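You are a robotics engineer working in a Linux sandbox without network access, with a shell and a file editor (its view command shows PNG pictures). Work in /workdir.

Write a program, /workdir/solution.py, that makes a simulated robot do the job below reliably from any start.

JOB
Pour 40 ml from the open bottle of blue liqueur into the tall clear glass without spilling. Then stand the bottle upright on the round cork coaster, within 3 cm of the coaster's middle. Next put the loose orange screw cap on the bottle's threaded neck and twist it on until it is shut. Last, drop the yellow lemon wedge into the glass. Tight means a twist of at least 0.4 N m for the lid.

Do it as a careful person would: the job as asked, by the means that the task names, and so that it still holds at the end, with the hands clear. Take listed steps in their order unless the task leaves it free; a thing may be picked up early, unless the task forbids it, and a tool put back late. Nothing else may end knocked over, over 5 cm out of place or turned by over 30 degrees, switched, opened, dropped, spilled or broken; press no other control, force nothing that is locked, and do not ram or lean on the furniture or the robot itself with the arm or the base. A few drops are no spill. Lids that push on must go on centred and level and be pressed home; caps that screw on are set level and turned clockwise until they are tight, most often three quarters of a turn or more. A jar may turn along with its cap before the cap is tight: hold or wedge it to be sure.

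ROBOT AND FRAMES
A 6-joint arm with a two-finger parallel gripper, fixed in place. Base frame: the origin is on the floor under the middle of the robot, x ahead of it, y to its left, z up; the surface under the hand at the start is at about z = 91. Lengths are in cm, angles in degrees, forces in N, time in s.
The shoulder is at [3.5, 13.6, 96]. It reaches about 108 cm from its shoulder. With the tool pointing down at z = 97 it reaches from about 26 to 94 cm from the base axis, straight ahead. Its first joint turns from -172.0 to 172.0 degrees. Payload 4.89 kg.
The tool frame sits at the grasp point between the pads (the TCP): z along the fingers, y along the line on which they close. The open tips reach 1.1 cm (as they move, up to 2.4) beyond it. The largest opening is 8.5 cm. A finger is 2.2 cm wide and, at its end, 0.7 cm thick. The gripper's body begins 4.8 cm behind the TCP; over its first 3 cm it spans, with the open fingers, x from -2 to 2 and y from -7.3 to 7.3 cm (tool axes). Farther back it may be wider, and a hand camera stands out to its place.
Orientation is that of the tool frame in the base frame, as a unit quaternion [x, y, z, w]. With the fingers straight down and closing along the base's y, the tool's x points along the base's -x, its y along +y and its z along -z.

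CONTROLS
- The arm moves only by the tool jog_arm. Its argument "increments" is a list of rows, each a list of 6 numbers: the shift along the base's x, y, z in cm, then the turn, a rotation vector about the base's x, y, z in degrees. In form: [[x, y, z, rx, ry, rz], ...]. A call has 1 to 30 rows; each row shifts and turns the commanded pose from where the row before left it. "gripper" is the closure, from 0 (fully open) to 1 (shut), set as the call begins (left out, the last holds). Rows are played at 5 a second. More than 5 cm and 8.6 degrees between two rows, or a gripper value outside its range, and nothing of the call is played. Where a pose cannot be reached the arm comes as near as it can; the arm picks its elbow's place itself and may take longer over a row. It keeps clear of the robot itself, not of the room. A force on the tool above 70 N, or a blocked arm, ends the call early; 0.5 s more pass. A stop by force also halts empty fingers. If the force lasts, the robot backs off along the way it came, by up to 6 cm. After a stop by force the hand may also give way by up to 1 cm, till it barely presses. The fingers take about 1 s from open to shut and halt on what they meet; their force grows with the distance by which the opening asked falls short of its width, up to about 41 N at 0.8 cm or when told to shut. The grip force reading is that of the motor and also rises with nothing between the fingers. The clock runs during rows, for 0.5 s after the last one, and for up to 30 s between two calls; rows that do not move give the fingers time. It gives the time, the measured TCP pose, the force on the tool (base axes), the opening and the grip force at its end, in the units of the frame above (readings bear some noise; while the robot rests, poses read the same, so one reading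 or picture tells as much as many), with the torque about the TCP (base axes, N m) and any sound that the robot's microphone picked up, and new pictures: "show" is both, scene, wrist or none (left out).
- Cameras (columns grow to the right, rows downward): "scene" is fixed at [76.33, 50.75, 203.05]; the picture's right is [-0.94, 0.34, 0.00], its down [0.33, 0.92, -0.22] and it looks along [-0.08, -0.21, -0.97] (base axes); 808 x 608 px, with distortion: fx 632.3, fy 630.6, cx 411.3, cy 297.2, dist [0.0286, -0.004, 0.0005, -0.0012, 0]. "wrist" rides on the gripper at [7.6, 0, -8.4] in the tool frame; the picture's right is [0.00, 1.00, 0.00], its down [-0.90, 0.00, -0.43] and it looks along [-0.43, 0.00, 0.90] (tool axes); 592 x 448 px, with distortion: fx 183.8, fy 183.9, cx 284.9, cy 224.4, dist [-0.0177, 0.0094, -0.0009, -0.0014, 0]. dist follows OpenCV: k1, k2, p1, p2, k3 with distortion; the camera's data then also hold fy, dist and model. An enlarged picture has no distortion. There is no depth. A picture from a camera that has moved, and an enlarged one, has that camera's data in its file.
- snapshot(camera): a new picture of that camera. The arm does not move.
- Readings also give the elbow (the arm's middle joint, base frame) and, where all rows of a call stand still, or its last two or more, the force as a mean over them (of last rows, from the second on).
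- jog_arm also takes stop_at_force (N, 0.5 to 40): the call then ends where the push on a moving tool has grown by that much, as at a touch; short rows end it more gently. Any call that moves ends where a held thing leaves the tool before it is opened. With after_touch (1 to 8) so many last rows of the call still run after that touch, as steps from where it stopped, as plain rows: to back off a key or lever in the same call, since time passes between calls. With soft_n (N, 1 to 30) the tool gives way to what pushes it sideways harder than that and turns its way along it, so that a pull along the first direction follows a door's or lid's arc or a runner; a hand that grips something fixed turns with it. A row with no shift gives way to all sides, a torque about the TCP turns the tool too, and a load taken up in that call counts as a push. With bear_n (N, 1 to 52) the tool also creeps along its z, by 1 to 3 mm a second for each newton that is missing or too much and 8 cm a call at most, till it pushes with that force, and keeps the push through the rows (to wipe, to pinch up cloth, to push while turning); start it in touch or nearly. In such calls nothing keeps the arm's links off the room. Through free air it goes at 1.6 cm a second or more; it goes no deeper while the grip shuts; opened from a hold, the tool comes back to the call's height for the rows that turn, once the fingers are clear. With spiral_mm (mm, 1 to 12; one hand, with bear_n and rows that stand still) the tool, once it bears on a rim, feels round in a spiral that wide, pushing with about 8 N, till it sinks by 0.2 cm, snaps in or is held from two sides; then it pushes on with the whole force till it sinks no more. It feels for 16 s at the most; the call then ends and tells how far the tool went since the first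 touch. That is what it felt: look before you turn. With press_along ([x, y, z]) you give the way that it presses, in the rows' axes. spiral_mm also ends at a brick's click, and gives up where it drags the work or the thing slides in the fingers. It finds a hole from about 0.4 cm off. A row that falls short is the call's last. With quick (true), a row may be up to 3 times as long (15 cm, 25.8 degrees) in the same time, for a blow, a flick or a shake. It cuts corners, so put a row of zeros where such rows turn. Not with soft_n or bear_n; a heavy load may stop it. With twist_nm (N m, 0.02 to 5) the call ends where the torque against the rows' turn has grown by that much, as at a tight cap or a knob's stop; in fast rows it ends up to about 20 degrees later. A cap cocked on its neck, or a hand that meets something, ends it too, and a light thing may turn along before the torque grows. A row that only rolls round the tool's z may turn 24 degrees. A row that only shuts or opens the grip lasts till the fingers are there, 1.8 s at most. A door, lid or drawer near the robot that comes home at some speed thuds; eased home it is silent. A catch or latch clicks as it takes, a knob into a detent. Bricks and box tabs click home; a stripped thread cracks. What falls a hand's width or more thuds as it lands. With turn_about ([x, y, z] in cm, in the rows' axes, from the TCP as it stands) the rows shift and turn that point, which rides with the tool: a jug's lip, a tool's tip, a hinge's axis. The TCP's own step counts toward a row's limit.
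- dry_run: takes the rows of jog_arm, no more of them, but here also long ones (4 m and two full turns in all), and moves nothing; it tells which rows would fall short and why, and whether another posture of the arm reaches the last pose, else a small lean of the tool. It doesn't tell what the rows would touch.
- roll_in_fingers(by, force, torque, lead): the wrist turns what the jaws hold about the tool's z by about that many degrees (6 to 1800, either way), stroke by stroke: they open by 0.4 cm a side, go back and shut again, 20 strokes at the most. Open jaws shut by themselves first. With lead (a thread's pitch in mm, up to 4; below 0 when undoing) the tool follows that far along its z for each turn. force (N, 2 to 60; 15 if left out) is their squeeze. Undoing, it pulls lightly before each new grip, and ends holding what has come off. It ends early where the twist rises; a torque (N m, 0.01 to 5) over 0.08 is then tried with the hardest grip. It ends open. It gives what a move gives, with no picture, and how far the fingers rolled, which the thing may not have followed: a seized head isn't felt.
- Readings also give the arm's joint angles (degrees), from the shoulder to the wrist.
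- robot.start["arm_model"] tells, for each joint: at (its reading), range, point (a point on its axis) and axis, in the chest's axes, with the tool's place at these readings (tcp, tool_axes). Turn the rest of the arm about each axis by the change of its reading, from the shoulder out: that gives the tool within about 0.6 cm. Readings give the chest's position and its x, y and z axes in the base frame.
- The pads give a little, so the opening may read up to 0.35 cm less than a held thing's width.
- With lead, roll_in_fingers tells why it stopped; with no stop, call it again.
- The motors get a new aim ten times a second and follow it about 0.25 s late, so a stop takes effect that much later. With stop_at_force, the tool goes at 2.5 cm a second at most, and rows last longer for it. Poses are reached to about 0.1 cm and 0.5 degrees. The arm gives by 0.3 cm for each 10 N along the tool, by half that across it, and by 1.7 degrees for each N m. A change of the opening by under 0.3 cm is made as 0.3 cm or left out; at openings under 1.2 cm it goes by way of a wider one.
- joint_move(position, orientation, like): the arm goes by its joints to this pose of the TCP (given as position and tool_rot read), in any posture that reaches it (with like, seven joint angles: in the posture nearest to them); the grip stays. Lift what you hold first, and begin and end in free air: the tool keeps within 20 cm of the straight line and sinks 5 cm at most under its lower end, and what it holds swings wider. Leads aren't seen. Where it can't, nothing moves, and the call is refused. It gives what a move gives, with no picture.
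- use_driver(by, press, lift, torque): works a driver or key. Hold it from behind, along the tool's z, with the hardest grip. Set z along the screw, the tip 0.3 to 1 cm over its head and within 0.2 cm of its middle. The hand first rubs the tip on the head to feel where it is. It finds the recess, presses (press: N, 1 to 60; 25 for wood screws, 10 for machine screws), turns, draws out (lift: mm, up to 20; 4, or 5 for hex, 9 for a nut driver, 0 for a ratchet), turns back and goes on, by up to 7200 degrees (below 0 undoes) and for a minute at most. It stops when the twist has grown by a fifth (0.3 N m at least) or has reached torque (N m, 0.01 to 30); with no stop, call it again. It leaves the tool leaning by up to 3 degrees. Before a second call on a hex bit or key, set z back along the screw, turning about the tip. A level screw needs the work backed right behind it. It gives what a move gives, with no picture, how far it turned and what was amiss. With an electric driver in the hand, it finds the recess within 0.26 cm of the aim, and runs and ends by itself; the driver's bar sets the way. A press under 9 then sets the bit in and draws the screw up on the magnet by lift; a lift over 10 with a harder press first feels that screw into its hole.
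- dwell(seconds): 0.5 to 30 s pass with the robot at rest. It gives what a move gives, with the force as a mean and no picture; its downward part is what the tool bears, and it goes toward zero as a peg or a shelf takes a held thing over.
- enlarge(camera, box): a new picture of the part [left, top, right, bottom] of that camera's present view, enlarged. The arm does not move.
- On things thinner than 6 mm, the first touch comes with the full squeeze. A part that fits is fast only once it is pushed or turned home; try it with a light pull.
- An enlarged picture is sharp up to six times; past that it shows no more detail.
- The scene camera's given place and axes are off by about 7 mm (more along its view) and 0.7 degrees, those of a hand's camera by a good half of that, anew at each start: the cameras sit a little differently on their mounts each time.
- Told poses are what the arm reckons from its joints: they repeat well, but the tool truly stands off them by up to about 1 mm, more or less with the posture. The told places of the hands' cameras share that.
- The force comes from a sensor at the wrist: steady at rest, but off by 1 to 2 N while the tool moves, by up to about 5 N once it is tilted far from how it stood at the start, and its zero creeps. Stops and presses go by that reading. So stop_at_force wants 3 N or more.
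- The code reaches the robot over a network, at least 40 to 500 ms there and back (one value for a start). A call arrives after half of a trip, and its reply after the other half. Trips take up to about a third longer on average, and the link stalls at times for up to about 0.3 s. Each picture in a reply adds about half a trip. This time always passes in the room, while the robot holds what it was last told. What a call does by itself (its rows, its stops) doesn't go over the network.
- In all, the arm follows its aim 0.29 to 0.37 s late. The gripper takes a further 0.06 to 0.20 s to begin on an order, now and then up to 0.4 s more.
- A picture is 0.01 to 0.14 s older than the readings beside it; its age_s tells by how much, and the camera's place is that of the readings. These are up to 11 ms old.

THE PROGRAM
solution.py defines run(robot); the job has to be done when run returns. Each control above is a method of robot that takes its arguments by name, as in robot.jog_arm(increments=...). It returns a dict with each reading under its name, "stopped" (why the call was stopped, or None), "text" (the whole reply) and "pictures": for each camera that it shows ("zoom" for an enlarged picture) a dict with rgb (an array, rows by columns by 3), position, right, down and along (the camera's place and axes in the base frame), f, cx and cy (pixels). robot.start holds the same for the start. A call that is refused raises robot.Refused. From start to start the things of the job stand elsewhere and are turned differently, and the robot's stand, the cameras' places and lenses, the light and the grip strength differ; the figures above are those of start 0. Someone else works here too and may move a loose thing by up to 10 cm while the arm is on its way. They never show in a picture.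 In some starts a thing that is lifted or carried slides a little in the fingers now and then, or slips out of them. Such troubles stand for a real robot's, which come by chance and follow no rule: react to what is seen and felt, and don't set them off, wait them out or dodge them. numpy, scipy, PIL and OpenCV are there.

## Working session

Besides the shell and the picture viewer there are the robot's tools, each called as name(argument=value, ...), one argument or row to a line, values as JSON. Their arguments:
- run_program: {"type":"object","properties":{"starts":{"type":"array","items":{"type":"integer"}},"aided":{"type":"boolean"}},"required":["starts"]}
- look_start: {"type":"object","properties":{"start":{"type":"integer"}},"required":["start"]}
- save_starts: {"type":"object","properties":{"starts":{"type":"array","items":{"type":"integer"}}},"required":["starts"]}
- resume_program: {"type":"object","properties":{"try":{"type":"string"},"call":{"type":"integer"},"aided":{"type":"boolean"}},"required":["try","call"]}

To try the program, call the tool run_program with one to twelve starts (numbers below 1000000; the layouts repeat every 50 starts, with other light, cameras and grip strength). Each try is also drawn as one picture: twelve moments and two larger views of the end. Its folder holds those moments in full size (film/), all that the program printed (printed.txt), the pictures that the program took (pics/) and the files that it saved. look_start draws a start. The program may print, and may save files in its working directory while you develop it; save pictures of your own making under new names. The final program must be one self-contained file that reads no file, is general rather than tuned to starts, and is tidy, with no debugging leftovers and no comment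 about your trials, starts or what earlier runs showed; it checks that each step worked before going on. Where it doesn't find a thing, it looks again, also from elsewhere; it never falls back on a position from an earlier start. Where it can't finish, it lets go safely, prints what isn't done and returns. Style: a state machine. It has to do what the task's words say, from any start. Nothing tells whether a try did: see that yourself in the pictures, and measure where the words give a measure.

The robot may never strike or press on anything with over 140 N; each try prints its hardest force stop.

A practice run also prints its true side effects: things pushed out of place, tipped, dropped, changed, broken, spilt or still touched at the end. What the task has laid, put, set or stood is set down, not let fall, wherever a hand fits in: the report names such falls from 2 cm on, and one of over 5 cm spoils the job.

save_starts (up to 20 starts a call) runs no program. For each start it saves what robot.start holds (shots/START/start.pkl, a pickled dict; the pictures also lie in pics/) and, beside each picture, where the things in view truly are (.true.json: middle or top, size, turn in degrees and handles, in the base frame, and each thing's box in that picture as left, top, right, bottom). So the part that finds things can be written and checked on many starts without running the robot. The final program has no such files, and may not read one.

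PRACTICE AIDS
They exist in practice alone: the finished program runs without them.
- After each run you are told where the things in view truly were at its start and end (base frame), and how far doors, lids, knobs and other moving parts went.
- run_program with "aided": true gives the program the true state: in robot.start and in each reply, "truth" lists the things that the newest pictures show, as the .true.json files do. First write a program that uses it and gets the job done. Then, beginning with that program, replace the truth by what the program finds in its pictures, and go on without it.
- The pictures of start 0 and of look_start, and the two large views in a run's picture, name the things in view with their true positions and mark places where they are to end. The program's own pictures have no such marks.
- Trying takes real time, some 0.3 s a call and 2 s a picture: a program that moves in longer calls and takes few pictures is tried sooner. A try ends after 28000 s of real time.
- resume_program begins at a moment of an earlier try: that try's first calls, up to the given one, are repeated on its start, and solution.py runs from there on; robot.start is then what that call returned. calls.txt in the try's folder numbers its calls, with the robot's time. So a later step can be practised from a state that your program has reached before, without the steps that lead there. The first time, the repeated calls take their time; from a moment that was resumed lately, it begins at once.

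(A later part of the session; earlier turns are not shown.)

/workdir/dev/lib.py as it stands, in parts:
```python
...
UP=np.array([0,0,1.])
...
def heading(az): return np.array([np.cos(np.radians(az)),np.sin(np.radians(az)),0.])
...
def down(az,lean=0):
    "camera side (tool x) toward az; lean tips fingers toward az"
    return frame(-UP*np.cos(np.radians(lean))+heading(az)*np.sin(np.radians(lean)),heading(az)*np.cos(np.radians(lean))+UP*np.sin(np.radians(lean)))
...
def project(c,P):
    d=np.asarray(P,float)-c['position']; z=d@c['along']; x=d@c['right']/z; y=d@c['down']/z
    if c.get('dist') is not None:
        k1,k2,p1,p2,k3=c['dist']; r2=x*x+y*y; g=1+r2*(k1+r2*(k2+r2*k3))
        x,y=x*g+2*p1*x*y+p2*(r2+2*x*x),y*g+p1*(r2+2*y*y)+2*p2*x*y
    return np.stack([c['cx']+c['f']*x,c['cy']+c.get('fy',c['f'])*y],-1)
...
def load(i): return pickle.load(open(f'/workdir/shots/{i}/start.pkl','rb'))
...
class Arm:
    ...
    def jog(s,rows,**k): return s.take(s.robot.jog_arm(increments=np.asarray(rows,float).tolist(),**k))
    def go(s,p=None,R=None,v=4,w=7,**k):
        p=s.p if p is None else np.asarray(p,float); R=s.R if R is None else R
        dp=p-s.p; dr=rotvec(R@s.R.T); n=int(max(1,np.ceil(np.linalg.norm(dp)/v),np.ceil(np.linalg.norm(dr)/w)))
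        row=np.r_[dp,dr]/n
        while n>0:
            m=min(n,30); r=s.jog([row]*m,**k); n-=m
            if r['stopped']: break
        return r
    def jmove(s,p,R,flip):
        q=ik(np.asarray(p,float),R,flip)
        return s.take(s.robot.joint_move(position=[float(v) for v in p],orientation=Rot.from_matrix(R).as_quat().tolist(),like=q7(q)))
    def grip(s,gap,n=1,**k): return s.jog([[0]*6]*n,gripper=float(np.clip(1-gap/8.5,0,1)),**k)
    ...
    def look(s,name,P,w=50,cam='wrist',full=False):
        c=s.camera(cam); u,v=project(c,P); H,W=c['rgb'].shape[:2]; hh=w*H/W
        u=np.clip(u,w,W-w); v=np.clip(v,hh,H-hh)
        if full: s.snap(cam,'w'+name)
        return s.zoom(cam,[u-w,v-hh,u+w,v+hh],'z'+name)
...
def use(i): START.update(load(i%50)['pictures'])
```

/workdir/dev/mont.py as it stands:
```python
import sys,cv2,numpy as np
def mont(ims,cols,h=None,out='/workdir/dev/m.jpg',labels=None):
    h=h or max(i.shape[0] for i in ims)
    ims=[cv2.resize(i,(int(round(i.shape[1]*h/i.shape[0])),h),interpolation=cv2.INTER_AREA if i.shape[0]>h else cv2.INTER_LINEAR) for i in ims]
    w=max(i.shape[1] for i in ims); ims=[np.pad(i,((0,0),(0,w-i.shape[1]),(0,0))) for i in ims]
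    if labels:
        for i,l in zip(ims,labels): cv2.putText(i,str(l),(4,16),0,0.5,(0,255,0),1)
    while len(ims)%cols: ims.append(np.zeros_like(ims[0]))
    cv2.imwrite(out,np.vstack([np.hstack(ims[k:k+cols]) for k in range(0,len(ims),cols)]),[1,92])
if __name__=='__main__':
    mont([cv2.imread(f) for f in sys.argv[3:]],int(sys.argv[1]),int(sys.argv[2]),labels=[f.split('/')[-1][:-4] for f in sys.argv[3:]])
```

View /workdir/dev/m.jpg

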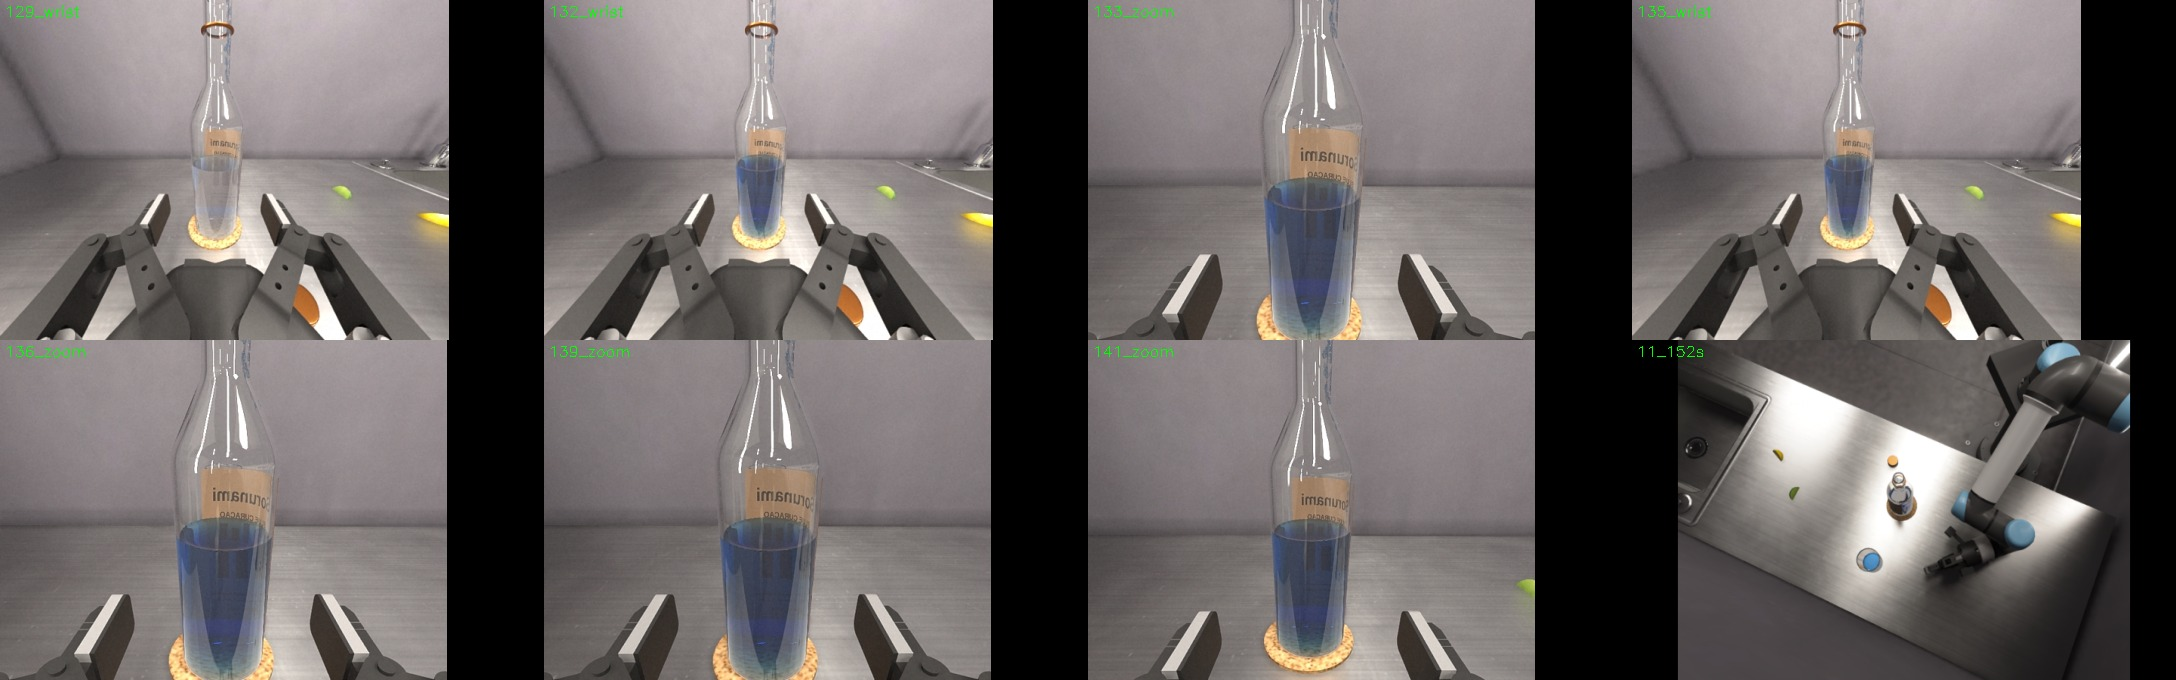

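```bash
cd /workdir/dev; cat >> lib.py <<'E'
def pic(path):
    r=pickle.load(open(path,'rb')); return list(r['pictures'].values())[0]
def facing(c,P,w,z0,z1,res):
    "picture resampled on the upright plane through P that faces the camera"
    d=np.asarray(P,float)-c['position']; d[2]=0; D=np.linalg.norm(d); d/=D; s=np.cross(d,UP)
    U,Z=np.meshgrid(np.arange(-w,w,res),np.arange(z1,z0,-res))
    uv=project(c,np.asarray(P,float)+U[...,None]*s+Z[...,None]*UP).astype(np.float32)
    return cv2.remap(c['rgb'],uv[...,0],uv[...,1],cv2.INTER_CUBIC),D,c['position'][2]-P[2]
def grid(im,w,z0,z1,res,step=1):
    im=im[:,:,::-1].copy()
    for z in np.arange(np.ceil(z0),z1,step):
        y=int(round((z1-z)/res)); cv2.line(im,(0,y),(25,y),(0,0,255),1); cv2.putText(im,'%g'%z,(27,y+4),0,0.4,(0,0,255),1)
    for u in np.arange(-int(w),w,step):
        x=int(round((u+w)/res)); cv2.line(im,(x,0),(x,15),(0,0,255),1)
    return im
E
cat > t2.py <<'E'
from lib import *
from mont import mont
G=np.array([84.8,40.5,91]); ims=[]
for f in('009_start0/ze','008_start0/zb','008_start0/za'):
    c=pic(f'../runs/{f}.pkl'); im,D,H=facing(c,G,4,-3,7,0.0125); print(D,H); ims.append(grid(im,4,-3,7,0.0125))
mont(ims,3)
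E
python3 t2.py
```

```text
23.4129237815357 8.430000000000007
25.44783880804026 16.310000000000002
34.855487372865696 21.650000000000006
```

View /workdir/dev/m.jpg

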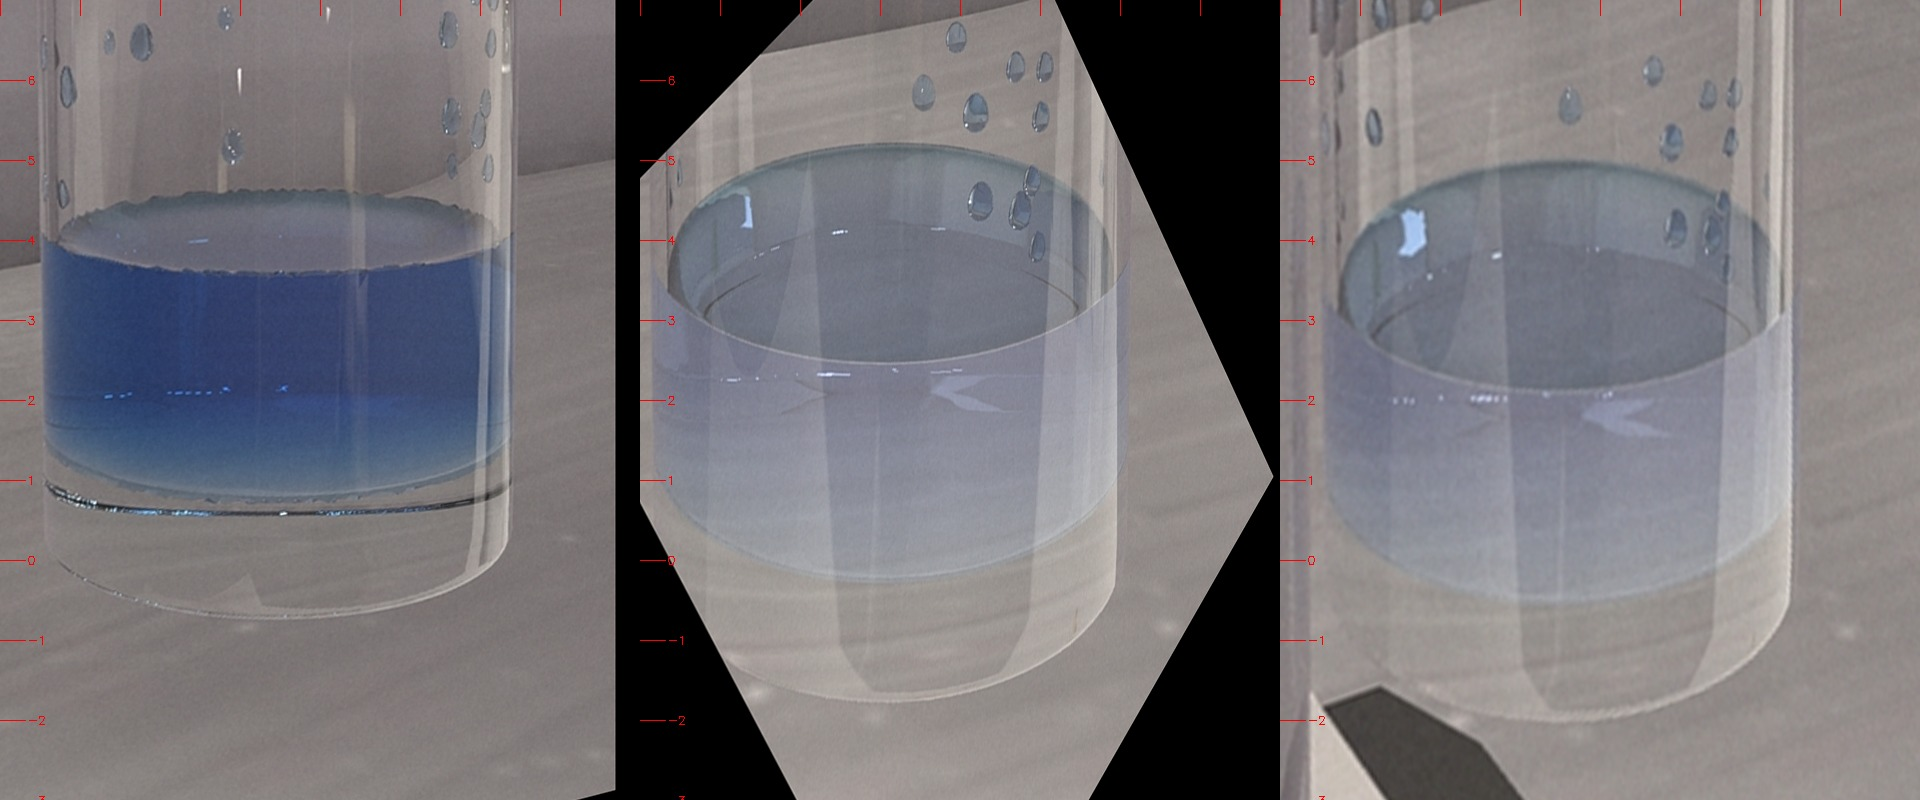

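```bash
cd /workdir; cat > solution.py <<'E'
import sys,os; sys.path.insert(0,'/workdir/dev')
from lib import *
def show(tag,r):
    std=('time','position','tool_rot','ft_force','wrist_torque','finger_gap','grasp_force','joint angles','elbow','chest','mean force','joints allow')
    print(tag,r['time'],r['position'],'q6',r['joint angles'][6],'F',r['ft_force'],'T',r['wrist_torque'],r['finger_gap'],r['grasp_force'],r['stopped'],[l for l in r['text'].split('\n') if not l.startswith(std)])
    for t in r.get('truth',[]):
        if t['name'] in('lid','blue curacao bottle','coaster'): print('      ',t['name'],t['centre'],t['yaw'],t['tilt'],end='')
    print()
def run(robot):
    A=Arm(robot); use(0)
    B=np.array([70.3,26.1,121.4]); K=np.array([67.9,11.3,91.]); h=heading(45)
    A.go(A.p-h*5+UP*33)
    R=down(10)
    show('j',A.jmove(np.array([55,5,125.]),R,1))
    A.go(K+UP*30-heading(10)*5+[0,-5,0]); A.go(K+UP*14); A.look('k0',K+UP*2,50,full=True)
    show('pre',A.grip(5.5,2))
    A.go(K+UP*6); A.look('k1',K+UP*2,50,full=True)
    A.go(K+UP*2.85,v=1)
    show('grip',A.grip(0,2)); 
    show('up',A.go(K+UP*10,v=2)); A.look('k2',A.p-UP*1.5,50,full=True)
    A.go(K+UP*36); A.go(B+UP*5.5); A.look('k3',A.p-UP*3.5,70,full=True)
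    show('touch',A.go(B+UP*0,v=0.3,stop_at_force=6)); A.look('k4',A.p-UP*2,70)
    show('bear',A.jog([[0]*6]*5,bear_n=15,show='scene'))
    for k in range(7):
        r=A.jog([[0,0,0,0,0,-5]]*9,bear_n=25,twist_nm=0.5,show='scene'); show('turn',r)
        if r['stopped']: break
    A.look('k5',A.p-UP*2,70)
E
```

```text
(no output)
```

resume_program(
  try="runs/008_start0",
  call=104,
  aided=true,
)

```text
start 0: the program ran to its end; ended at 174 s after 30 calls; force stops 0; side effects: spare blue/cap is still touched; picture: runs/011_start0/film.png
truly, at the start (base frame, cm): blue curacao bottle middle [72.6, 54.7, 105.9], turned 104.0 degrees; tall glass middle [84.8, 40.5, 98.5], turned -53.0 degrees; coaster middle [70.2, 26.2, 91.3], turned -139.0 degrees; lemon wedge middle [102.6, -4.5, 91.9], turned 110.0 degrees
truly, at the end (base frame, cm): blue curacao bottle middle [70.3, 26.1, 106.5], turned 100.0 degrees; tall glass middle [84.8, 40.5, 98.5], turned -53.0 degrees; coaster middle [70.2, 26.2, 91.3], turned -139.0 degrees; lemon wedge middle [102.6, -4.5, 91.9], turned 110.0 degrees; lid middle [69.7, 21.5, 120.8], turned -134.0 degrees
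r as the arm can: row 1 (row 1: joint 6 at its end (1 is at the shoulder); short by 0.0 cm and 4.0 degrees)']
       blue curacao bottle [70.3, 26.1, 106.5] 100.0 0       coaster [70.2, 26.2, 91.3] -139.0 0       lid [69.7, 21.5, 120.8] -134.0 1
turn 168.4 [69.71, 21.48, 122.45] q6 175.2 F [-0.1, 0.4, 0.5] T [-0.05, 0.0, 0.01] 3.46 41.0 None ['out of reach, approached as far as the arm can: row 1 (row 1: joint 6 at its end (1 is at the shoulder); short by 0.0 cm and 5.0 degrees)']
       blue curacao bottle [70.3, 26.1, 106.5] 100.0 0       coaster [70.2, 26.2, 91.3] -139.0 0       lid [69.7, 21.5, 120.8] -134.0 1
turn 169.4 [69.71, 21.48, 122.45] q6 175.2 F [0.2, 0.2, 0.3] T [-0.02, 0.04, 0.01] 3.46 40.9 None ['out of reach, approached as far as the arm can: row 1 (row 1: joint 6 at its end (1 is at the shoulder); short by 0.0 cm and 5.0 degrees)']
       blue curacao bottle [70.3, 26.1, 106.5] 100.0 0       coaster [70.2, 26.2, 91.3] -139.0 0       lid [69.7, 21.5, 120.8] -134.0 1
turn 170.4 [69.71, 21.48, 122.45] q6 175.2 F [0.0, 0.0, 0.4] T [0.0, 0.02, 0.01] 3.46 40.8 None ['out of reach, approached as far as the arm can: row 1 (row 1: joint 6 at its end (1 is at the shoulder); short by 0.0 cm and 5.0 degrees)']
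       blue curacao bottle [70.3, 26.1, 106.5] 100.0 0       coaster [70.2, 26.2, 91.3] -139.0 0       lid [69.7, 21.5, 120.8] -134.0 1
turn 171.4 [69.71, 21.48, 122.45] q6 175.2 F [0.2, 0.1, 0.7] T [-0.02, 0.04, 0.02] 3.46 41.2 None ['out of reach, approached as far as the arm can: row 1 (row 1: joint 6 at its end (1 is at the shoulder); short by 0.0 cm and 5.0 degrees)']
       blue curacao bottle [70.3, 26.1, 106.5] 100.0 0       coaster [70.2, 26.2, 91.3] -139.0 0       lid [69.7, 21.5, 120.8] -134.0 1
turn 172.4 [69.71, 21.48, 122.45] q6 175.2 F [0.2, 0.3, 0.4] T [-0.04, 0.05, 0.01] 3.46 40.7 None ['out of reach, approached as far as the arm can: row 1 (row 1: joint 6 at its end (1 is at the shoulder); short by 0.0 cm and 5.0 degrees)']
       blue curacao bottle [70.3, 26.1, 106.5] 100.0 0       coaster [70.2, 26.2, 91.3] -139.0 0       lid [69.7, 21.5, 120.8] -134.0 1
turn 173.4 [69.71, 21.48, 122.45] q6 175.2 F [0.4, 0.2, 0.4] T [-0.03, 0.07, 0.02] 3.46 41.1 None ['out of reach, approached as far as the arm can: row 1 (row 1: joint 6 at its end (1 is at the shoulder); short by 0.0 cm and 5.0 degrees)']
       blue curacao bottle [70.3, 26.1, 106.5] 100.0 0       coaster [70.2, 26.2, 91.3] -139.0 0       lid [69.7, 21.5, 120.8] -134.0 1
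```

```bash
cd /workdir/runs/011_start0; cat printed.txt | cut -c1-330; python3 /workdir/dev/mont.py 4 340 $(ls pics/*.png | grep -v scene | tail -10)
```

```text
j 146.4 [54.98, 4.97, 125.04] q6 159.9 F [-0.2, 0.3, 0.0] T [-0.06, -0.03, 0.01] 8.51 0.0 None []
       blue curacao bottle [70.3, 26.1, 106.5] 100.0 0       coaster [70.2, 26.2, 91.3] -139.0 0       lid [67.9, 11.3, 92.2] -135.0 0
pre 151.5 [67.93, 11.27, 105.04] q6 167.8 F [0.1, 0.1, 0.0] T [-0.01, 0.02, 0.04] 5.5 0.0 None []
       blue curacao bottle [70.3, 26.1, 106.5] 100.0 0       coaster [70.2, 26.2, 91.3] -139.0 0       lid [67.9, 11.3, 92.2] -135.0 0
grip 156.4 [67.89, 11.33, 93.83] q6 167.9 F [-0.1, 0.3, 0.6] T [-0.04, 0.0, 0.03] 3.46 40.9 None []
       blue curacao bottle [70.3, 26.1, 106.5] 100.0 0       coaster [70.2, 26.2, 91.3] -139.0 0       lid [67.9, 11.4, 92.2] -135.0 0
up 157.9 [67.82, 11.35, 101.04] q6 167.9 F [-0.3, 0.0, 0.0] T [-0.01, -0.03, 0.0] 3.46 40.4 None []
       blue curacao bottle [70.3, 26.1, 106.5] 100.0 0       coaster [70.2, 26.2, 91.3] -139.0 0       lid [67.8, 11.4, 99.4] -135.0 0
touch 164.5 [69.74, 21.6, 125.51] q6 175.4 F [0.0, 0.0, 0.6] T [-0.01, 0.02, 0.01] 3.46 41.2 None ['out of reach, approached as far as the arm can: row 8 (row 8: joint 6 at its end (1 is at the shoulder); short by 0.5 cm and 1.0 degrees)']
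       blue curacao bottle [70.3, 26.1, 106.5] 100.0 0       coaster [70.2, 26.2, 91.3] -139.0 0       lid [69.7, 21.6, 123.9] -134.0 0
bear 166.4 [69.68, 21.64, 122.54] q6 175.5 F [0.5, 0.4, 0.2] T [-0.07, 0.08, 0.03] 3.46 40.9 None []
       blue curacao bottle [70.3, 26.1, 106.5] 100.0 0       coaster [70.2, 26.2, 91.3] -139.0 0       lid [69.7, 21.7, 120.9] -134.0 0
turn 167.4 [69.71, 21.47, 122.44] q6 175.2 F [0.2, 0.4, 0.2] T [-0.04, 0.04, 0.02] 3.46 40.8 None ['out of reach, approached as far as the arm can: row 1 (row 1: joint 6 at its end (1 is at the shoulder); short by 0.0 cm and 4.0 degrees)']
       blue curacao bottle [70.3, 26.1, 106.5] 100.0 0       coaster [70.2, 26.2, 91.3] -139.0 0       lid [69.7, 21.5, 120.8] -134.0 1
turn 168.4 [69.71, 21.48, 122.45] q6 175.2 F [-0.1, 0.4, 0.5] T [-0.05, 0.0, 0.01] 3.46 41.0 None ['out of reach, approached as far as the arm can: row 1 (row 1: joint 6 at its end (1 is at the shoulder); short by 0.0 cm and 5.0 degrees)']
       blue curacao bottle [70.3, 26.1, 106.5] 100.0 0       coaster [70.2, 26.2, 91.3] -139.0 0       lid [69.7, 21.5, 120.8] -134.0 1
turn 169.4 [69.71, 21.48, 122.45] q6 175.2 F [0.2, 0.2, 0.3] T [-0.02, 0.04, 0.01] 3.46 40.9 None ['out of reach, approached as far as the arm can: row 1 (row 1: joint 6 at its end (1 is at the shoulder); short by 0.0 cm and 5.0 degrees)']
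       blue curacao bottle [70.3, 26.1, 106.5] 100.0 0       coaster [70.2, 26.2, 91.3] -139.0 0       lid [69.7, 21.5, 120.8] -134.0 1
turn 170.4 [69.71, 21.48, 122.45] q6 175.2 F [0.0, 0.0, 0.4] T [0.0, 0.02, 0.01] 3.46 40.8 None ['out of reach, approached as far as the arm can: row 1 (row 1: joint 6 at its end (1 is at the shoulder); short by 0.0 cm and 5.0 degrees)']
       blue curacao bottle [70.3, 26.1, 106.5] 100.0 0       coaster [70.2, 26.2, 91.3] -139.0 0       lid [69.7, 21.5, 120.8] -134.0 1
turn 171.4 [69.71, 21.48, 122.45] q6 175.2 F [0.2, 0.1, 0.7] T [-0.02, 0.04, 0.02] 3.46 41.2 None ['out of reach, approached as far as the arm can: row 1 (row 1: joint 6 at its end (1 is at the shoulder); short by 0.0 cm and 5.0 degrees)']
       blue curacao bottle [70.3, 26.1, 106.5] 100.0 0       coaster [70.2, 26.2, 91.3] -139.0 0       lid [69.7, 21.5, 120.8] -134.0 1
turn 172.4 [69.71, 21.48, 122.45] q6 175.2 F [0.2, 0.3, 0.4] T [-0.04, 0.05, 0.01] 3.46 40.7 None ['out of reach, approached as far as the arm can: row 1 (row 1: joint 6 at its end (1 is at the shoulder); short by 0.0 cm and 5.0 degrees)']
       blue curacao bottle [70.3, 26.1, 106.5] 100.0 0       coaster [70.2, 26.2, 91.3] -139.0 0       lid [69.7, 21.5, 120.8] -134.0 1
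turn 173.4 [69.71, 21.48, 122.45] q6 175.2 F [0.4, 0.2, 0.4] T [-0.03, 0.07, 0.02] 3.46 41.1 None ['out of reach, approached as far as the arm can: row 1 (row 1: joint 6 at its end (1 is at the shoulder); short by 0.0 cm and 5.0 degrees)']
       blue curacao bottle [70.3, 26.1, 106.5] 100.0 0       coaster [70.2, 26.2, 91.3] -139.0 0       lid [69.7, 21.5, 120.8] -134.0 1
```

View /workdir/dev/m.jpg

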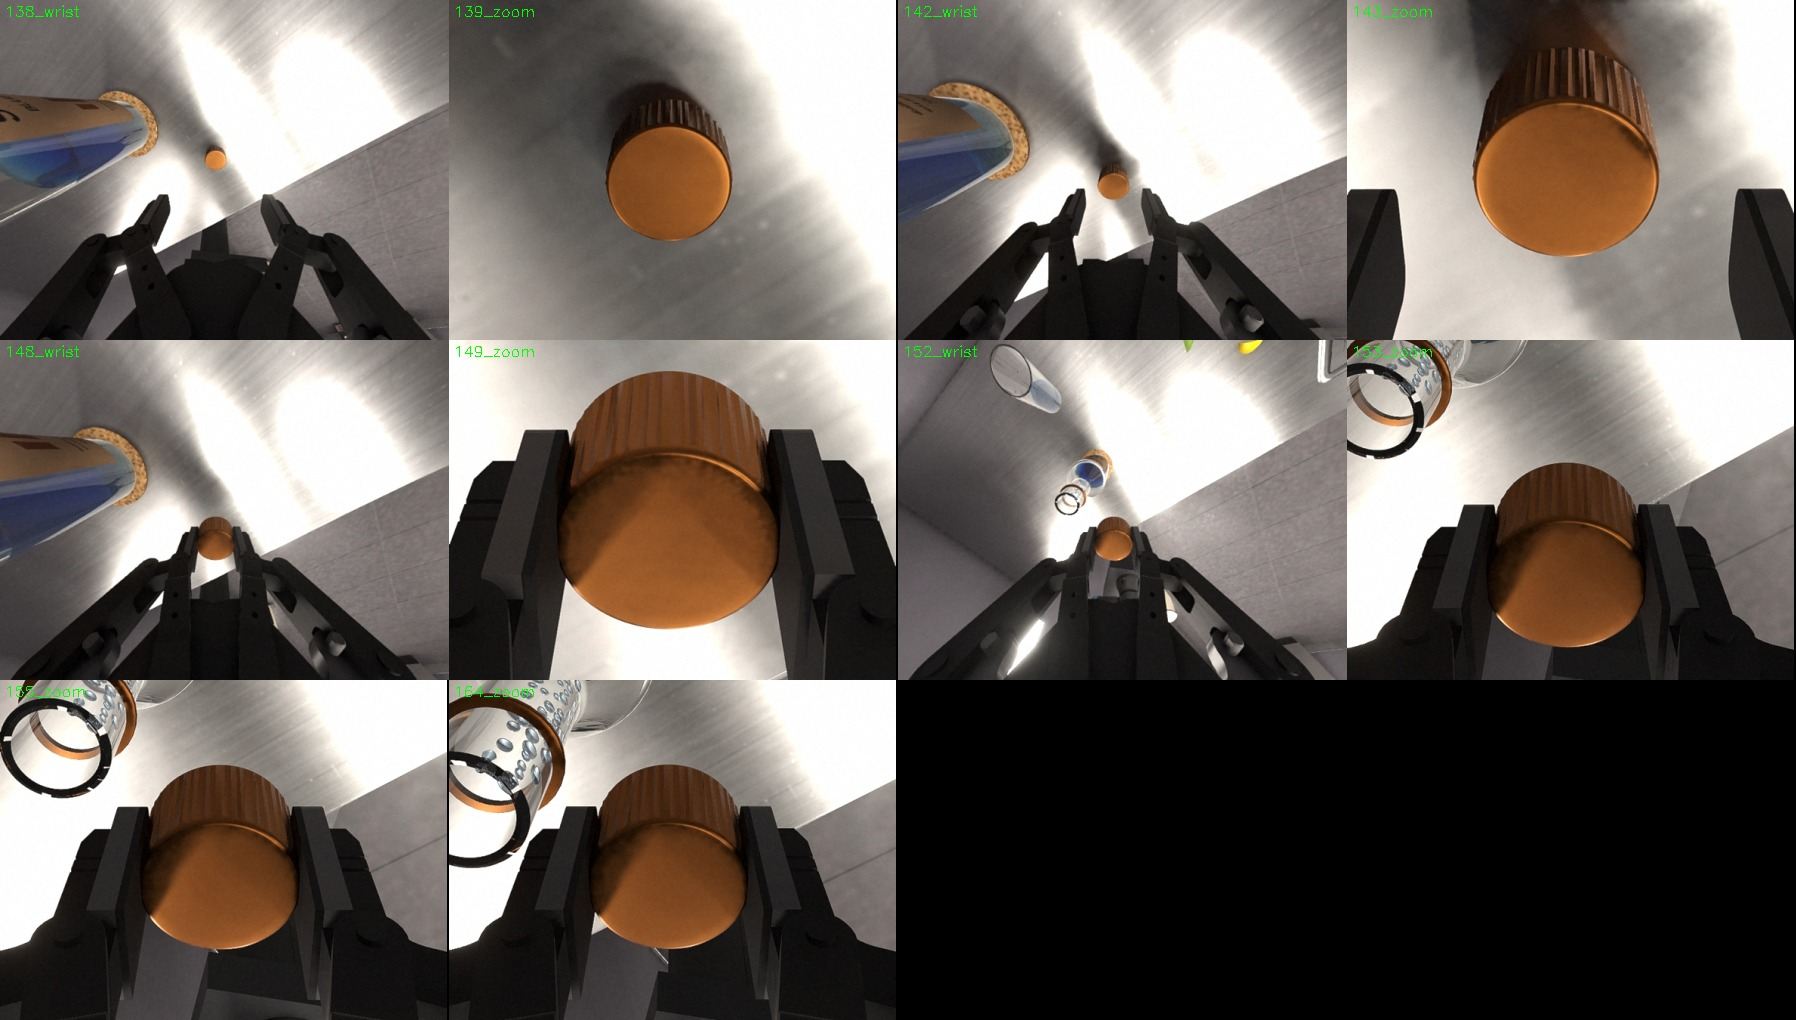

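```bash
cd /workdir; cat >> dev/lib.py <<'E'
def show(tag,r,names=('lid','blue curacao bottle','coaster')):
    std=('time','position','tool_rot','ft_force','wrist_torque','finger_gap','grasp_force','joint angles','elbow','chest','mean force','joints allow')
    s=' '.join(str(x) for x in (tag,r['time'],r['position'],'q6',r['joint angles'][6],'F',r['ft_force'],'T',r['wrist_torque'],r['finger_gap'],r['grasp_force'],r['stopped'] or '',[l[:200] for l in r['text'].split('\n') if not l.startswith(std)] or ''))
    for t in r.get('truth',[]):
        if t['name'] in names: s+=' |%s %s %g %g'%(t['name'][:4],t['centre'] if t['name']!='coaster' else '',t['yaw'],t['tilt'])
    with open('log.txt','a') as f: f.write(s.replace(', ',',')+'\n')
    return r
E
cat > solution.py <<'E'
import sys,os; sys.path.insert(0,'/workdir/dev')
from lib import *
def run(robot):
    A=Arm(robot); use(0)
    B=np.array([70.3,26.1,121.4]); K=np.array([67.9,11.3,91.]); h=heading(45)
    A.go(A.p-h*5+UP*33)
    R=down(-30)
    A.jmove(np.array([55,5,125.]),R,1)
    A.go(K+UP*30-heading(10)*5+[0,-5,0]); A.go(K+UP*14)
    A.grip(5.5,2)
    A.go(K+UP*6)
    A.go(K+UP*2.85,v=1)
    show('grip',A.grip(0,2)); 
    A.go(K+UP*36); A.go(B+UP*5.5,down(-2)); A.look('k3',A.p-UP*3.5,70,full=True)
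    show('touch',A.go(B+UP*0,v=0.3,stop_at_force=6)); A.look('k4',A.p-UP*2,70)
    show('bear',A.jog([[0]*6]*5,bear_n=15))
    for k in range(7):
        r=A.jog([[0,0,0,0,0,-5]]*9,bear_n=25,twist_nm=0.5); show('turn',r)
        if r['stopped']: break
    A.look('k5',A.p-UP*2,70)
E
```

```text
(no output)
```

resume_program(
  try="runs/008_start0",
  call=104,
  aided=true,
)

```text
start 0: the program ran to its end; ended at 185 s after 23 calls; force stops 0; side effects: spare blue/cap is still touched; picture: runs/012_start0/film.png
truly, at the start (base frame, cm): blue curacao bottle middle [72.6, 54.7, 105.9], turned 104.0 degrees; tall glass middle [84.8, 40.5, 98.5], turned -53.0 degrees; coaster middle [70.2, 26.2, 91.3], turned -139.0 degrees; lemon wedge middle [102.6, -4.5, 91.9], turned 110.0 degrees
truly, at the end (base frame, cm): blue curacao bottle middle [70.1, 26.0, 106.5], turned 39.0 degrees; tall glass middle [84.8, 40.5, 98.5], turned -53.0 degrees; coaster middle [70.2, 26.3, 91.3], turned -141.0 degrees; lemon wedge middle [102.6, -4.5, 91.9], turned 110.0 degrees; lid middle [70.1, 26.0, 120.5], turned -59.0 degrees
```

```bash
cd /workdir/runs/012_start0; cat log.txt; python3 /workdir/dev/mont.py 4 340 $(ls pics/*.png | grep -v scene | tail -4)
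```

```text
grip 155.8 [67.86,11.28,93.85] q6 -152.1 F [0.0,-0.3,1.0] T [0.02,-0.01,0.02] 3.39 41.1   |blue [70.3,26.1,106.5] 100 0 |coas  -139 0 |lid [67.9,11.3,92.2] -135 0
touch 165.1 [70.2,26.09,121.82] q6 -166.8 F [0.9,0.1,1.0] T [-0.07,0.01,0.01] 3.39 40.9 stopped in row 19: the force on the tool changed by as much as was asked; the commanded pose now lies on the row's line,as far along as the tool got ["stopped in row 19: the force on the tool changed by as much as was asked; the commanded pose now lies on the row's line,as far along as the tool got"] |blue [70.2,26.1,106.5] 100 0 |coas  -139 0 |lid [70.1,26.1,120.8] -105 0
bear 166.9 [70.16,26.14,121.81] q6 -166.8 F [0.7,-0.7,12.7] T [0.0,-0.05,-0.01] 3.39 40.9   |blue [70.2,26.1,106.5] 100 0 |coas  -139 0 |lid [70.1,26.2,120.8] -105 0
turn 169.5 [70.18,26.09,121.76] q6 -121.9 F [0.3,-0.6,24.1] T [-0.21,0.15,0.07] 3.39 41.2   |blue [70.2,26.1,106.5] 99 0 |coas  -139 0 |lid [70.1,26.1,120.8] -150 0
turn 172.0 [70.19,26.11,121.71] q6 -77.0 F [-0.3,-0.4,23.0] T [-0.01,0.05,0.02] 3.39 41.4   |blue [70.2,26.2,106.5] 99 0 |coas  -139 0 |lid [70.2,26.2,120.7] 166 0
turn 174.6 [70.13,26.12,121.67] q6 -31.9 F [-0.1,-0.5,24.1] T [-0.11,0.05,0.05] 3.39 40.8   |blue [70.2,26.2,106.5] 98 0 |coas  -139 0 |lid [70.2,26.2,120.7] 121 0
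turn 177.1 [70.15,26.12,121.62] q6 13.2 F [-0.5,0.5,23.4] T [-0.02,0.0,0.04] 3.39 40.3   |blue [70.2,26.1,106.5] 98 0 |coas  -139 0 |lid [70.2,26.1,120.6] 75 0
turn 179.6 [70.14,26.09,121.57] q6 58.3 F [0.4,1.4,24.0] T [-0.16,0.1,0.05] 3.39 40.8   |blue [70.2,26.1,106.5] 97 0 |coas  -139 0 |lid [70.2,26.1,120.6] 30 0
turn 182.6 [70.12,26.01,121.53] q6 102.6 F [-0.7,-0.5,24.7] T [-0.32,0.08,0.23] 3.39 40.9   |blue [70.1,26.0,106.5] 85 0 |coas  -140 0 |lid [70.1,26.0,120.5] -14 0
turn 185.1 [70.11,26.03,121.53] q6 147.8 F [-1.0,-1.6,25.6] T [-0.27,0.29,0.31] 3.39 41.0   |blue [70.1,26.0,106.5] 40 0 |coas  -141 0 |lid [70.1,26.0,120.5] -59 0
```

View /workdir/dev/m.jpg

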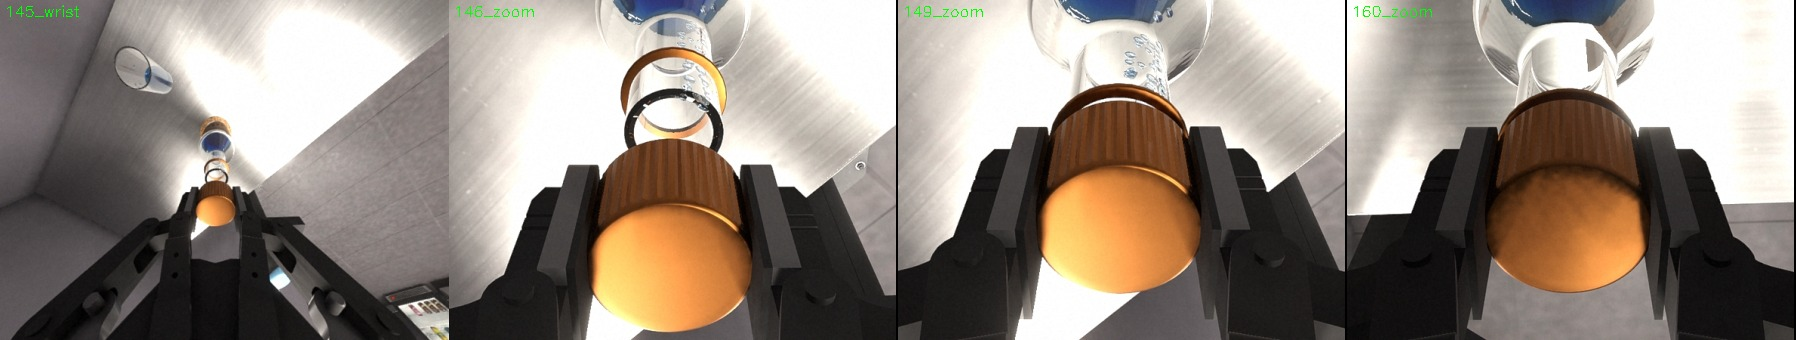

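```bash
cd /workdir; tail -6 runs/012_start0/calls.txt; cat > solution.py <<'E'
import sys,os; sys.path.insert(0,'/workdir/dev')
from lib import *
def run(robot):
    A=Arm(robot); use(0)
    show('start',A.r)
    for k in range(5):
        r=A.jog([[0,0,0,0,0,-2]]*4,bear_n=40); show('turn40',r)
    for b in (46,52,52):
        r=A.jog([[0,0,0,0,0,0]]*5,bear_n=b); show('bear%d'%b,r)
        for k in range(2):
            r=A.jog([[0,0,0,0,0,-2]]*4,bear_n=b); show('turn',r)
    show('dw',robot.dwell(seconds=1))
    show('dw',robot.dwell(seconds=3))
    show('back',A.jog([[0,0,0,0,0,0.5]]*2))
    show('up',A.jog([[0,0,0.3,0,0,0]]*5))
    show('open',A.grip(5.5,2))
    show('up',A.go(A.p+UP*5))
    A.look('k5',A.p-UP*6,70)
E
```

```text
122 174.6 s jog_arm
123 177.1 s jog_arm
124 179.6 s jog_arm
125 182.6 s jog_arm
126 185.1 s jog_arm
127 185.2 s enlarge
```

resume_program(
  try="runs/012_start0",
  call=124,
  aided=true,
)

```text
start 0: the program ran to its end; ended at 213 s after 21 calls; force stops 0; side effects: none; picture: runs/013_start0/film.png
truly, at the start (base frame, cm): blue curacao bottle middle [72.6, 54.7, 105.9], turned 104.0 degrees; tall glass middle [84.8, 40.5, 98.5], turned -53.0 degrees; coaster middle [70.2, 26.2, 91.3], turned -139.0 degrees; lemon wedge middle [102.6, -4.5, 91.9], turned 110.0 degrees
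truly, at the end (base frame, cm): blue curacao bottle middle [69.9, 26.0, 106.5], turned 65.0 degrees; tall glass middle [84.8, 40.5, 98.5], turned -53.0 degrees; coaster middle [70.1, 26.3, 91.3], turned -147.0 degrees; lemon wedge middle [102.6, -4.5, 91.9], turned 110.0 degrees; lid middle [69.9, 26.0, 120.5], turned -41.0 degrees
```

```bash
cd /workdir/runs/013_start0; cat log.txt
```

```text
start 179.3 [70.06,26.08,122.16] q6 57.8 F [0.8,0.3,26.2] T [-0.19,0.21,0.04] 3.39 40.6   |blue [70.1,26.1,106.5] 97 0 |coas  -139 0 |lid [70.1,26.1,120.6] 29 0
turn40 180.8 [70.07,26.08,122.12] q6 65.9 F [-0.1,1.2,39.6] T [-0.1,0.2,0.06] 3.39 40.9   |blue [70.1,26.1,106.5] 97 0 |coas  -139 0 |lid [70.1,26.1,120.5] 21 0
turn40 182.3 [70.08,26.08,122.11] q6 74.1 F [0.7,0.3,39.3] T [-0.14,0.08,0.03] 3.39 40.8   |blue [70.1,26.1,106.5] 97 0 |coas  -140 0 |lid [70.1,26.1,120.5] 13 0
turn40 183.9 [70.06,26.06,122.09] q6 82.0 F [0.5,0.7,39.8] T [-0.28,0.05,0.11] 3.39 41.0   |blue [70.1,26.1,106.5] 96 0 |coas  -140 0 |lid [70.1,26.0,120.5] 5 0
turn40 185.5 [70.08,26.06,122.05] q6 89.9 F [-0.7,0.0,40.2] T [-0.29,0.2,0.15] 3.39 40.5   |blue [70.1,26.0,106.5] 95 0 |coas  -140 0 |lid [70.1,26.0,120.5] -2 0
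turn40 187.0 [70.06,26.07,121.98] q6 97.4 F [0.1,-1.1,39.7] T [-0.08,0.23,0.33] 3.39 40.7   |blue [70.1,26.1,106.5] 93 0 |coas  -140 0 |lid [70.1,26.1,120.5] -8 0
bear46 188.8 [70.05,26.03,121.94] q6 98.0 F [0.0,0.2,45.6] T [-0.04,0.21,0.03] 3.39 40.7   |blue [70.1,26.0,106.5] 92 0 |coas  -141 0 |lid [70.1,26.0,120.5] -9 0
turn 190.4 [70.07,26.1,121.29] q6 105.6 F [-0.5,-0.8,34.9] T [-0.02,0.09,0.16] 3.39 40.3   |blue [70.1,26.0,106.5] 90 0 |coas  -141 0 |lid [70.1,26.1,120.5] -13 0
turn 192.0 [70.04,26.03,121.06] q6 113.3 F [0.4,-0.2,42.8] T [-0.12,0.16,0.37] 3.46 40.9   |blue [70.0,26.0,106.5] 88 0 |coas  -142 0 |lid [70.0,26.0,120.5] -17 0
bear52 193.7 [70.03,26.08,120.24] q6 114.1 F [1.4,0.1,47.0] T [-0.03,0.27,0.1] 3.39 40.5   |blue [70.0,26.0,106.5] 87 0 |coas  -142 0 |lid [70.0,26.0,120.5] -18 0
turn 195.2 [70.17,26.13,118.27] q6 121.8 F [-0.1,0.2,28.0] T [0.07,0.04,0.17] 3.52 38.2   |blue [70.1,26.0,106.4] 85 0 |coas  -142 0 |lid [70.1,26.0,120.5] -19 0
turn 196.8 [70.14,26.1,118.19] q6 129.5 F [1.0,-0.3,50.0] T [-0.24,-0.18,0.34] 3.52 38.3   |blue [70.0,26.0,106.4] 80 0 |coas  -144 0 |lid [70.0,26.0,120.5] -25 0
bear52 198.5 [70.14,26.09,118.18] q6 130.2 F [0.7,0.2,52.0] T [-0.24,-0.17,0.03] 3.52 39.1   |blue [70.0,26.0,106.4] 79 0 |coas  -144 0 |lid [70.0,26.0,120.5] -26 0
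turn 200.1 [70.12,26.1,118.17] q6 137.5 F [0.6,-0.3,50.6] T [-0.24,-0.13,0.35] 3.52 38.8   |blue [70.0,26.0,106.4] 72 0 |coas  -146 0 |lid [70.0,26.0,120.5] -33 0
turn 201.6 [70.16,26.09,118.16] q6 145.5 F [0.2,-0.1,52.8] T [-0.18,-0.05,0.31] 3.52 38.2   |blue [70.0,26.0,106.4] 65 0 |coas  -147 0 |lid [70.0,26.0,120.5] -41 0
dw 203.2 [70.15,26.09,118.15] q6 146.2 F [0.1,-0.1,52.7] T [-0.17,-0.05,0.02] 3.52 38.2   |blue [70.0,26.0,106.4] 64 0 |coas  -148 0 |lid [70.0,26.0,120.5] -41 0
dw 206.8 [70.15,26.09,118.14] q6 146.2 F [0.2,-0.1,51.8] T [-0.12,-0.1,0.01] 3.52 39.0   |blue [70.0,26.0,106.4] 64 0 |coas  -148 0 |lid [70.0,26.0,120.5] -41 0
back 207.9 [70.15,26.07,118.14] q6 145.6 F [0.5,0.0,52.7] T [-0.19,-0.06,-0.1] 3.52 38.6   |blue [70.0,26.0,106.4] 64 0 |coas  -148 0 |lid [70.0,26.0,120.5] -41 0
up 209.6 [70.22,26.07,118.18] q6 145.2 F [0.6,0.1,22.6] T [-0.11,-0.4,0.03] 3.52 38.7   |blue [70.0,26.0,106.4] 65 0 |coas  -147 0 |lid [70.1,26.0,120.5] -41 0
open 212.0 [70.21,26.07,118.21] q6 145.2 F [0.2,0.0,-0.1] T [-0.02,0.03,0.02] 5.5 0.1   |blue [69.9,26.0,106.5] 65 0 |coas  -147 0 |lid [69.9,26.0,120.5] -41 0
up 213.2 [70.2,26.09,121.97] q6 145.1 F [0.0,0.3,-0.1] T [-0.06,0.01,0.0] 5.5 0.0   |blue [69.9,26.0,106.5] 65 0 |coas  -147 0 |lid [69.9,26.0,120.5] -41 0
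```

```bash
cd /workdir; cat > solution.py <<'E'
import sys,os; sys.path.insert(0,'/workdir/dev')
from lib import *
def run(robot):
    A=Arm(robot); use(0)
    show('start',A.r)
    r=A.jog([[0,0,0,0,0,-2]]*14,bear_n=25,twist_nm=0.15); show('snug',r)
    t=0.2
    for b in (25,30,35,40):
        while True:
            r=A.jog([[0,0,0,0,0,0]]*6,bear_n=b); t0=r['wrist_torque'][2]
            r=A.jog([[0,0,0,0,0,-1.5]]*5,bear_n=b,twist_nm=t); r['text']=''; st=r['stopped']; r['stopped']=st and st[:17]; show('b%d t%.2f+%.2f'%(b,t,t0),r)
            if not st: break
            t+=0.04
E
```

```text
(no output)
```

resume_program(
  try="runs/012_start0",
  call=124,
  aided=true,
)

```text
start 0: the program ran to its end; ended at 219 s after 21 calls; force stops 0; side effects: spare blue/cap is still touched; picture: runs/014_start0/film.png
truly, at the start (base frame, cm): blue curacao bottle middle [72.6, 54.7, 105.9], turned 104.0 degrees; tall glass middle [84.8, 40.5, 98.5], turned -53.0 degrees; coaster middle [70.2, 26.2, 91.3], turned -139.0 degrees; lemon wedge middle [102.6, -4.5, 91.9], turned 110.0 degrees
truly, at the end (base frame, cm): blue curacao bottle middle [69.7, 25.6, 106.5], turned 69.0 degrees; tall glass middle [84.8, 40.5, 98.5], turned -53.0 degrees; coaster middle [70.1, 26.3, 91.3], turned -143.0 degrees; lemon wedge middle [102.6, -4.5, 91.9], turned 110.0 degrees; lid middle [69.6, 25.6, 120.5], turned -34.0 degrees
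```

```bash
cd /workdir/runs/014_start0; cat log.txt | cut -c1-260
```

```text
start 179.3 [70.06,26.08,122.16] q6 57.8 F [0.8,0.3,26.2] T [-0.19,0.21,0.04] 3.39 40.6   |blue [70.1,26.1,106.5] 97 0 |coas  -139 0 |lid [70.1,26.1,120.6] 29 0
snug 182.9 [70.08,26.07,122.14] q6 84.6 F [-0.1,0.3,1.5] T [-0.06,-0.06,-0.07] 3.39 40.9 stopped in row 14: the torque grew by the amount asked; the commanded pose is now the measured one ['stopped in row 14: the torque grew by the amount asked; the commanded 
b25 t0.20+-0.01 185.9 [70.12,26.01,122.14] q6 85.4 F [-0.5,0.3,3.0] T [-0.09,0.22,-0.08] 3.39 41.0 stopped in row 3: [''] |blue [70.1,26.0,106.5] 97 0 |coas  -140 0 |lid [70.1,26.0,120.5] 2 0
b25 t0.24+0.03 189.0 [70.08,25.97,122.15] q6 86.5 F [-0.1,0.2,2.1] T [-0.08,0.15,-0.06] 3.39 40.9 stopped in row 3: [''] |blue [70.1,26.0,106.5] 97 0 |coas  -140 0 |lid [70.1,26.0,120.5] 1 0
b25 t0.28+0.01 192.1 [69.95,25.99,122.14] q6 88.0 F [0.0,0.5,1.7] T [-0.03,0.02,-0.09] 3.39 41.0 stopped in row 3: [''] |blue [70.0,26.0,106.5] 97 0 |coas  -140 0 |lid [70.0,26.0,120.5] -1 0
b25 t0.32+0.01 196.2 [69.93,25.9,122.11] q6 94.7 F [0.2,-1.1,25.9] T [-0.24,0.26,0.23] 3.39 40.6  [''] |blue [70.0,25.9,106.5] 92 0 |coas  -140 0 |lid [70.0,25.9,120.5] -6 0
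b30 t0.32+0.05 199.5 [69.93,25.94,122.11] q6 97.9 F [-0.6,-0.8,3.7] T [-0.03,0.12,-0.03] 3.39 41.0 stopped in row 4: [''] |blue [70.0,25.9,106.5] 90 0 |coas  -140 0 |lid [69.9,25.9,120.5] -9 0
b30 t0.36+0.03 202.7 [69.83,25.86,122.1] q6 100.0 F [0.1,-0.2,2.8] T [-0.05,0.15,-0.08] 3.39 40.7 stopped in row 4: [''] |blue [69.9,25.8,106.5] 89 0 |coas  -141 0 |lid [69.9,25.9,120.5] -12 0
b30 t0.40+0.01 206.8 [69.74,25.71,122.1] q6 106.6 F [0.7,-1.0,29.3] T [-0.15,0.57,0.17] 3.39 40.3  [''] |blue [69.8,25.7,106.5] 82 0 |coas  -141 0 |lid [69.8,25.7,120.5] -18 0
b35 t0.40+0.04 211.3 [69.65,25.7,122.04] q6 114.3 F [-1.2,-1.9,34.7] T [-0.12,0.58,0.23] 3.46 40.9  [''] |blue [69.7,25.6,106.5] 75 0 |coas  -142 0 |lid [69.7,25.7,120.5] -26 0
b40 t0.40+0.06 214.6 [69.75,25.72,122.02] q6 117.5 F [-0.8,-0.4,3.8] T [-0.06,0.22,-0.02] 3.46 40.9 stopped in row 4: [''] |blue [69.8,25.7,106.5] 74 0 |coas  -143 0 |lid [69.8,25.7,120.5] -28 0
b40 t0.44+0.03 218.7 [69.63,25.6,121.94] q6 124.0 F [-1.6,-1.3,39.7] T [-0.05,0.48,0.29] 3.46 40.7  [''] |blue [69.7,25.6,106.5] 69 0 |coas  -143 0 |lid [69.6,25.6,120.5] -34 0
```

```bash
cd /workdir; cat > solution.py <<'E'
import sys,os; sys.path.insert(0,'/workdir/dev')
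from lib import *
def run(robot):
    A=Arm(robot)
    r=A.grip(0,6); t=r['time']; r2=robot.dwell(seconds=1); 
    open('log.txt','w').write(str((r['finger_gap'],r['grasp_force'],r2['grasp_force'],'lat',round(r2['time']-t-1.5,2)))+'\n')
E
```

```text
(no output)
```

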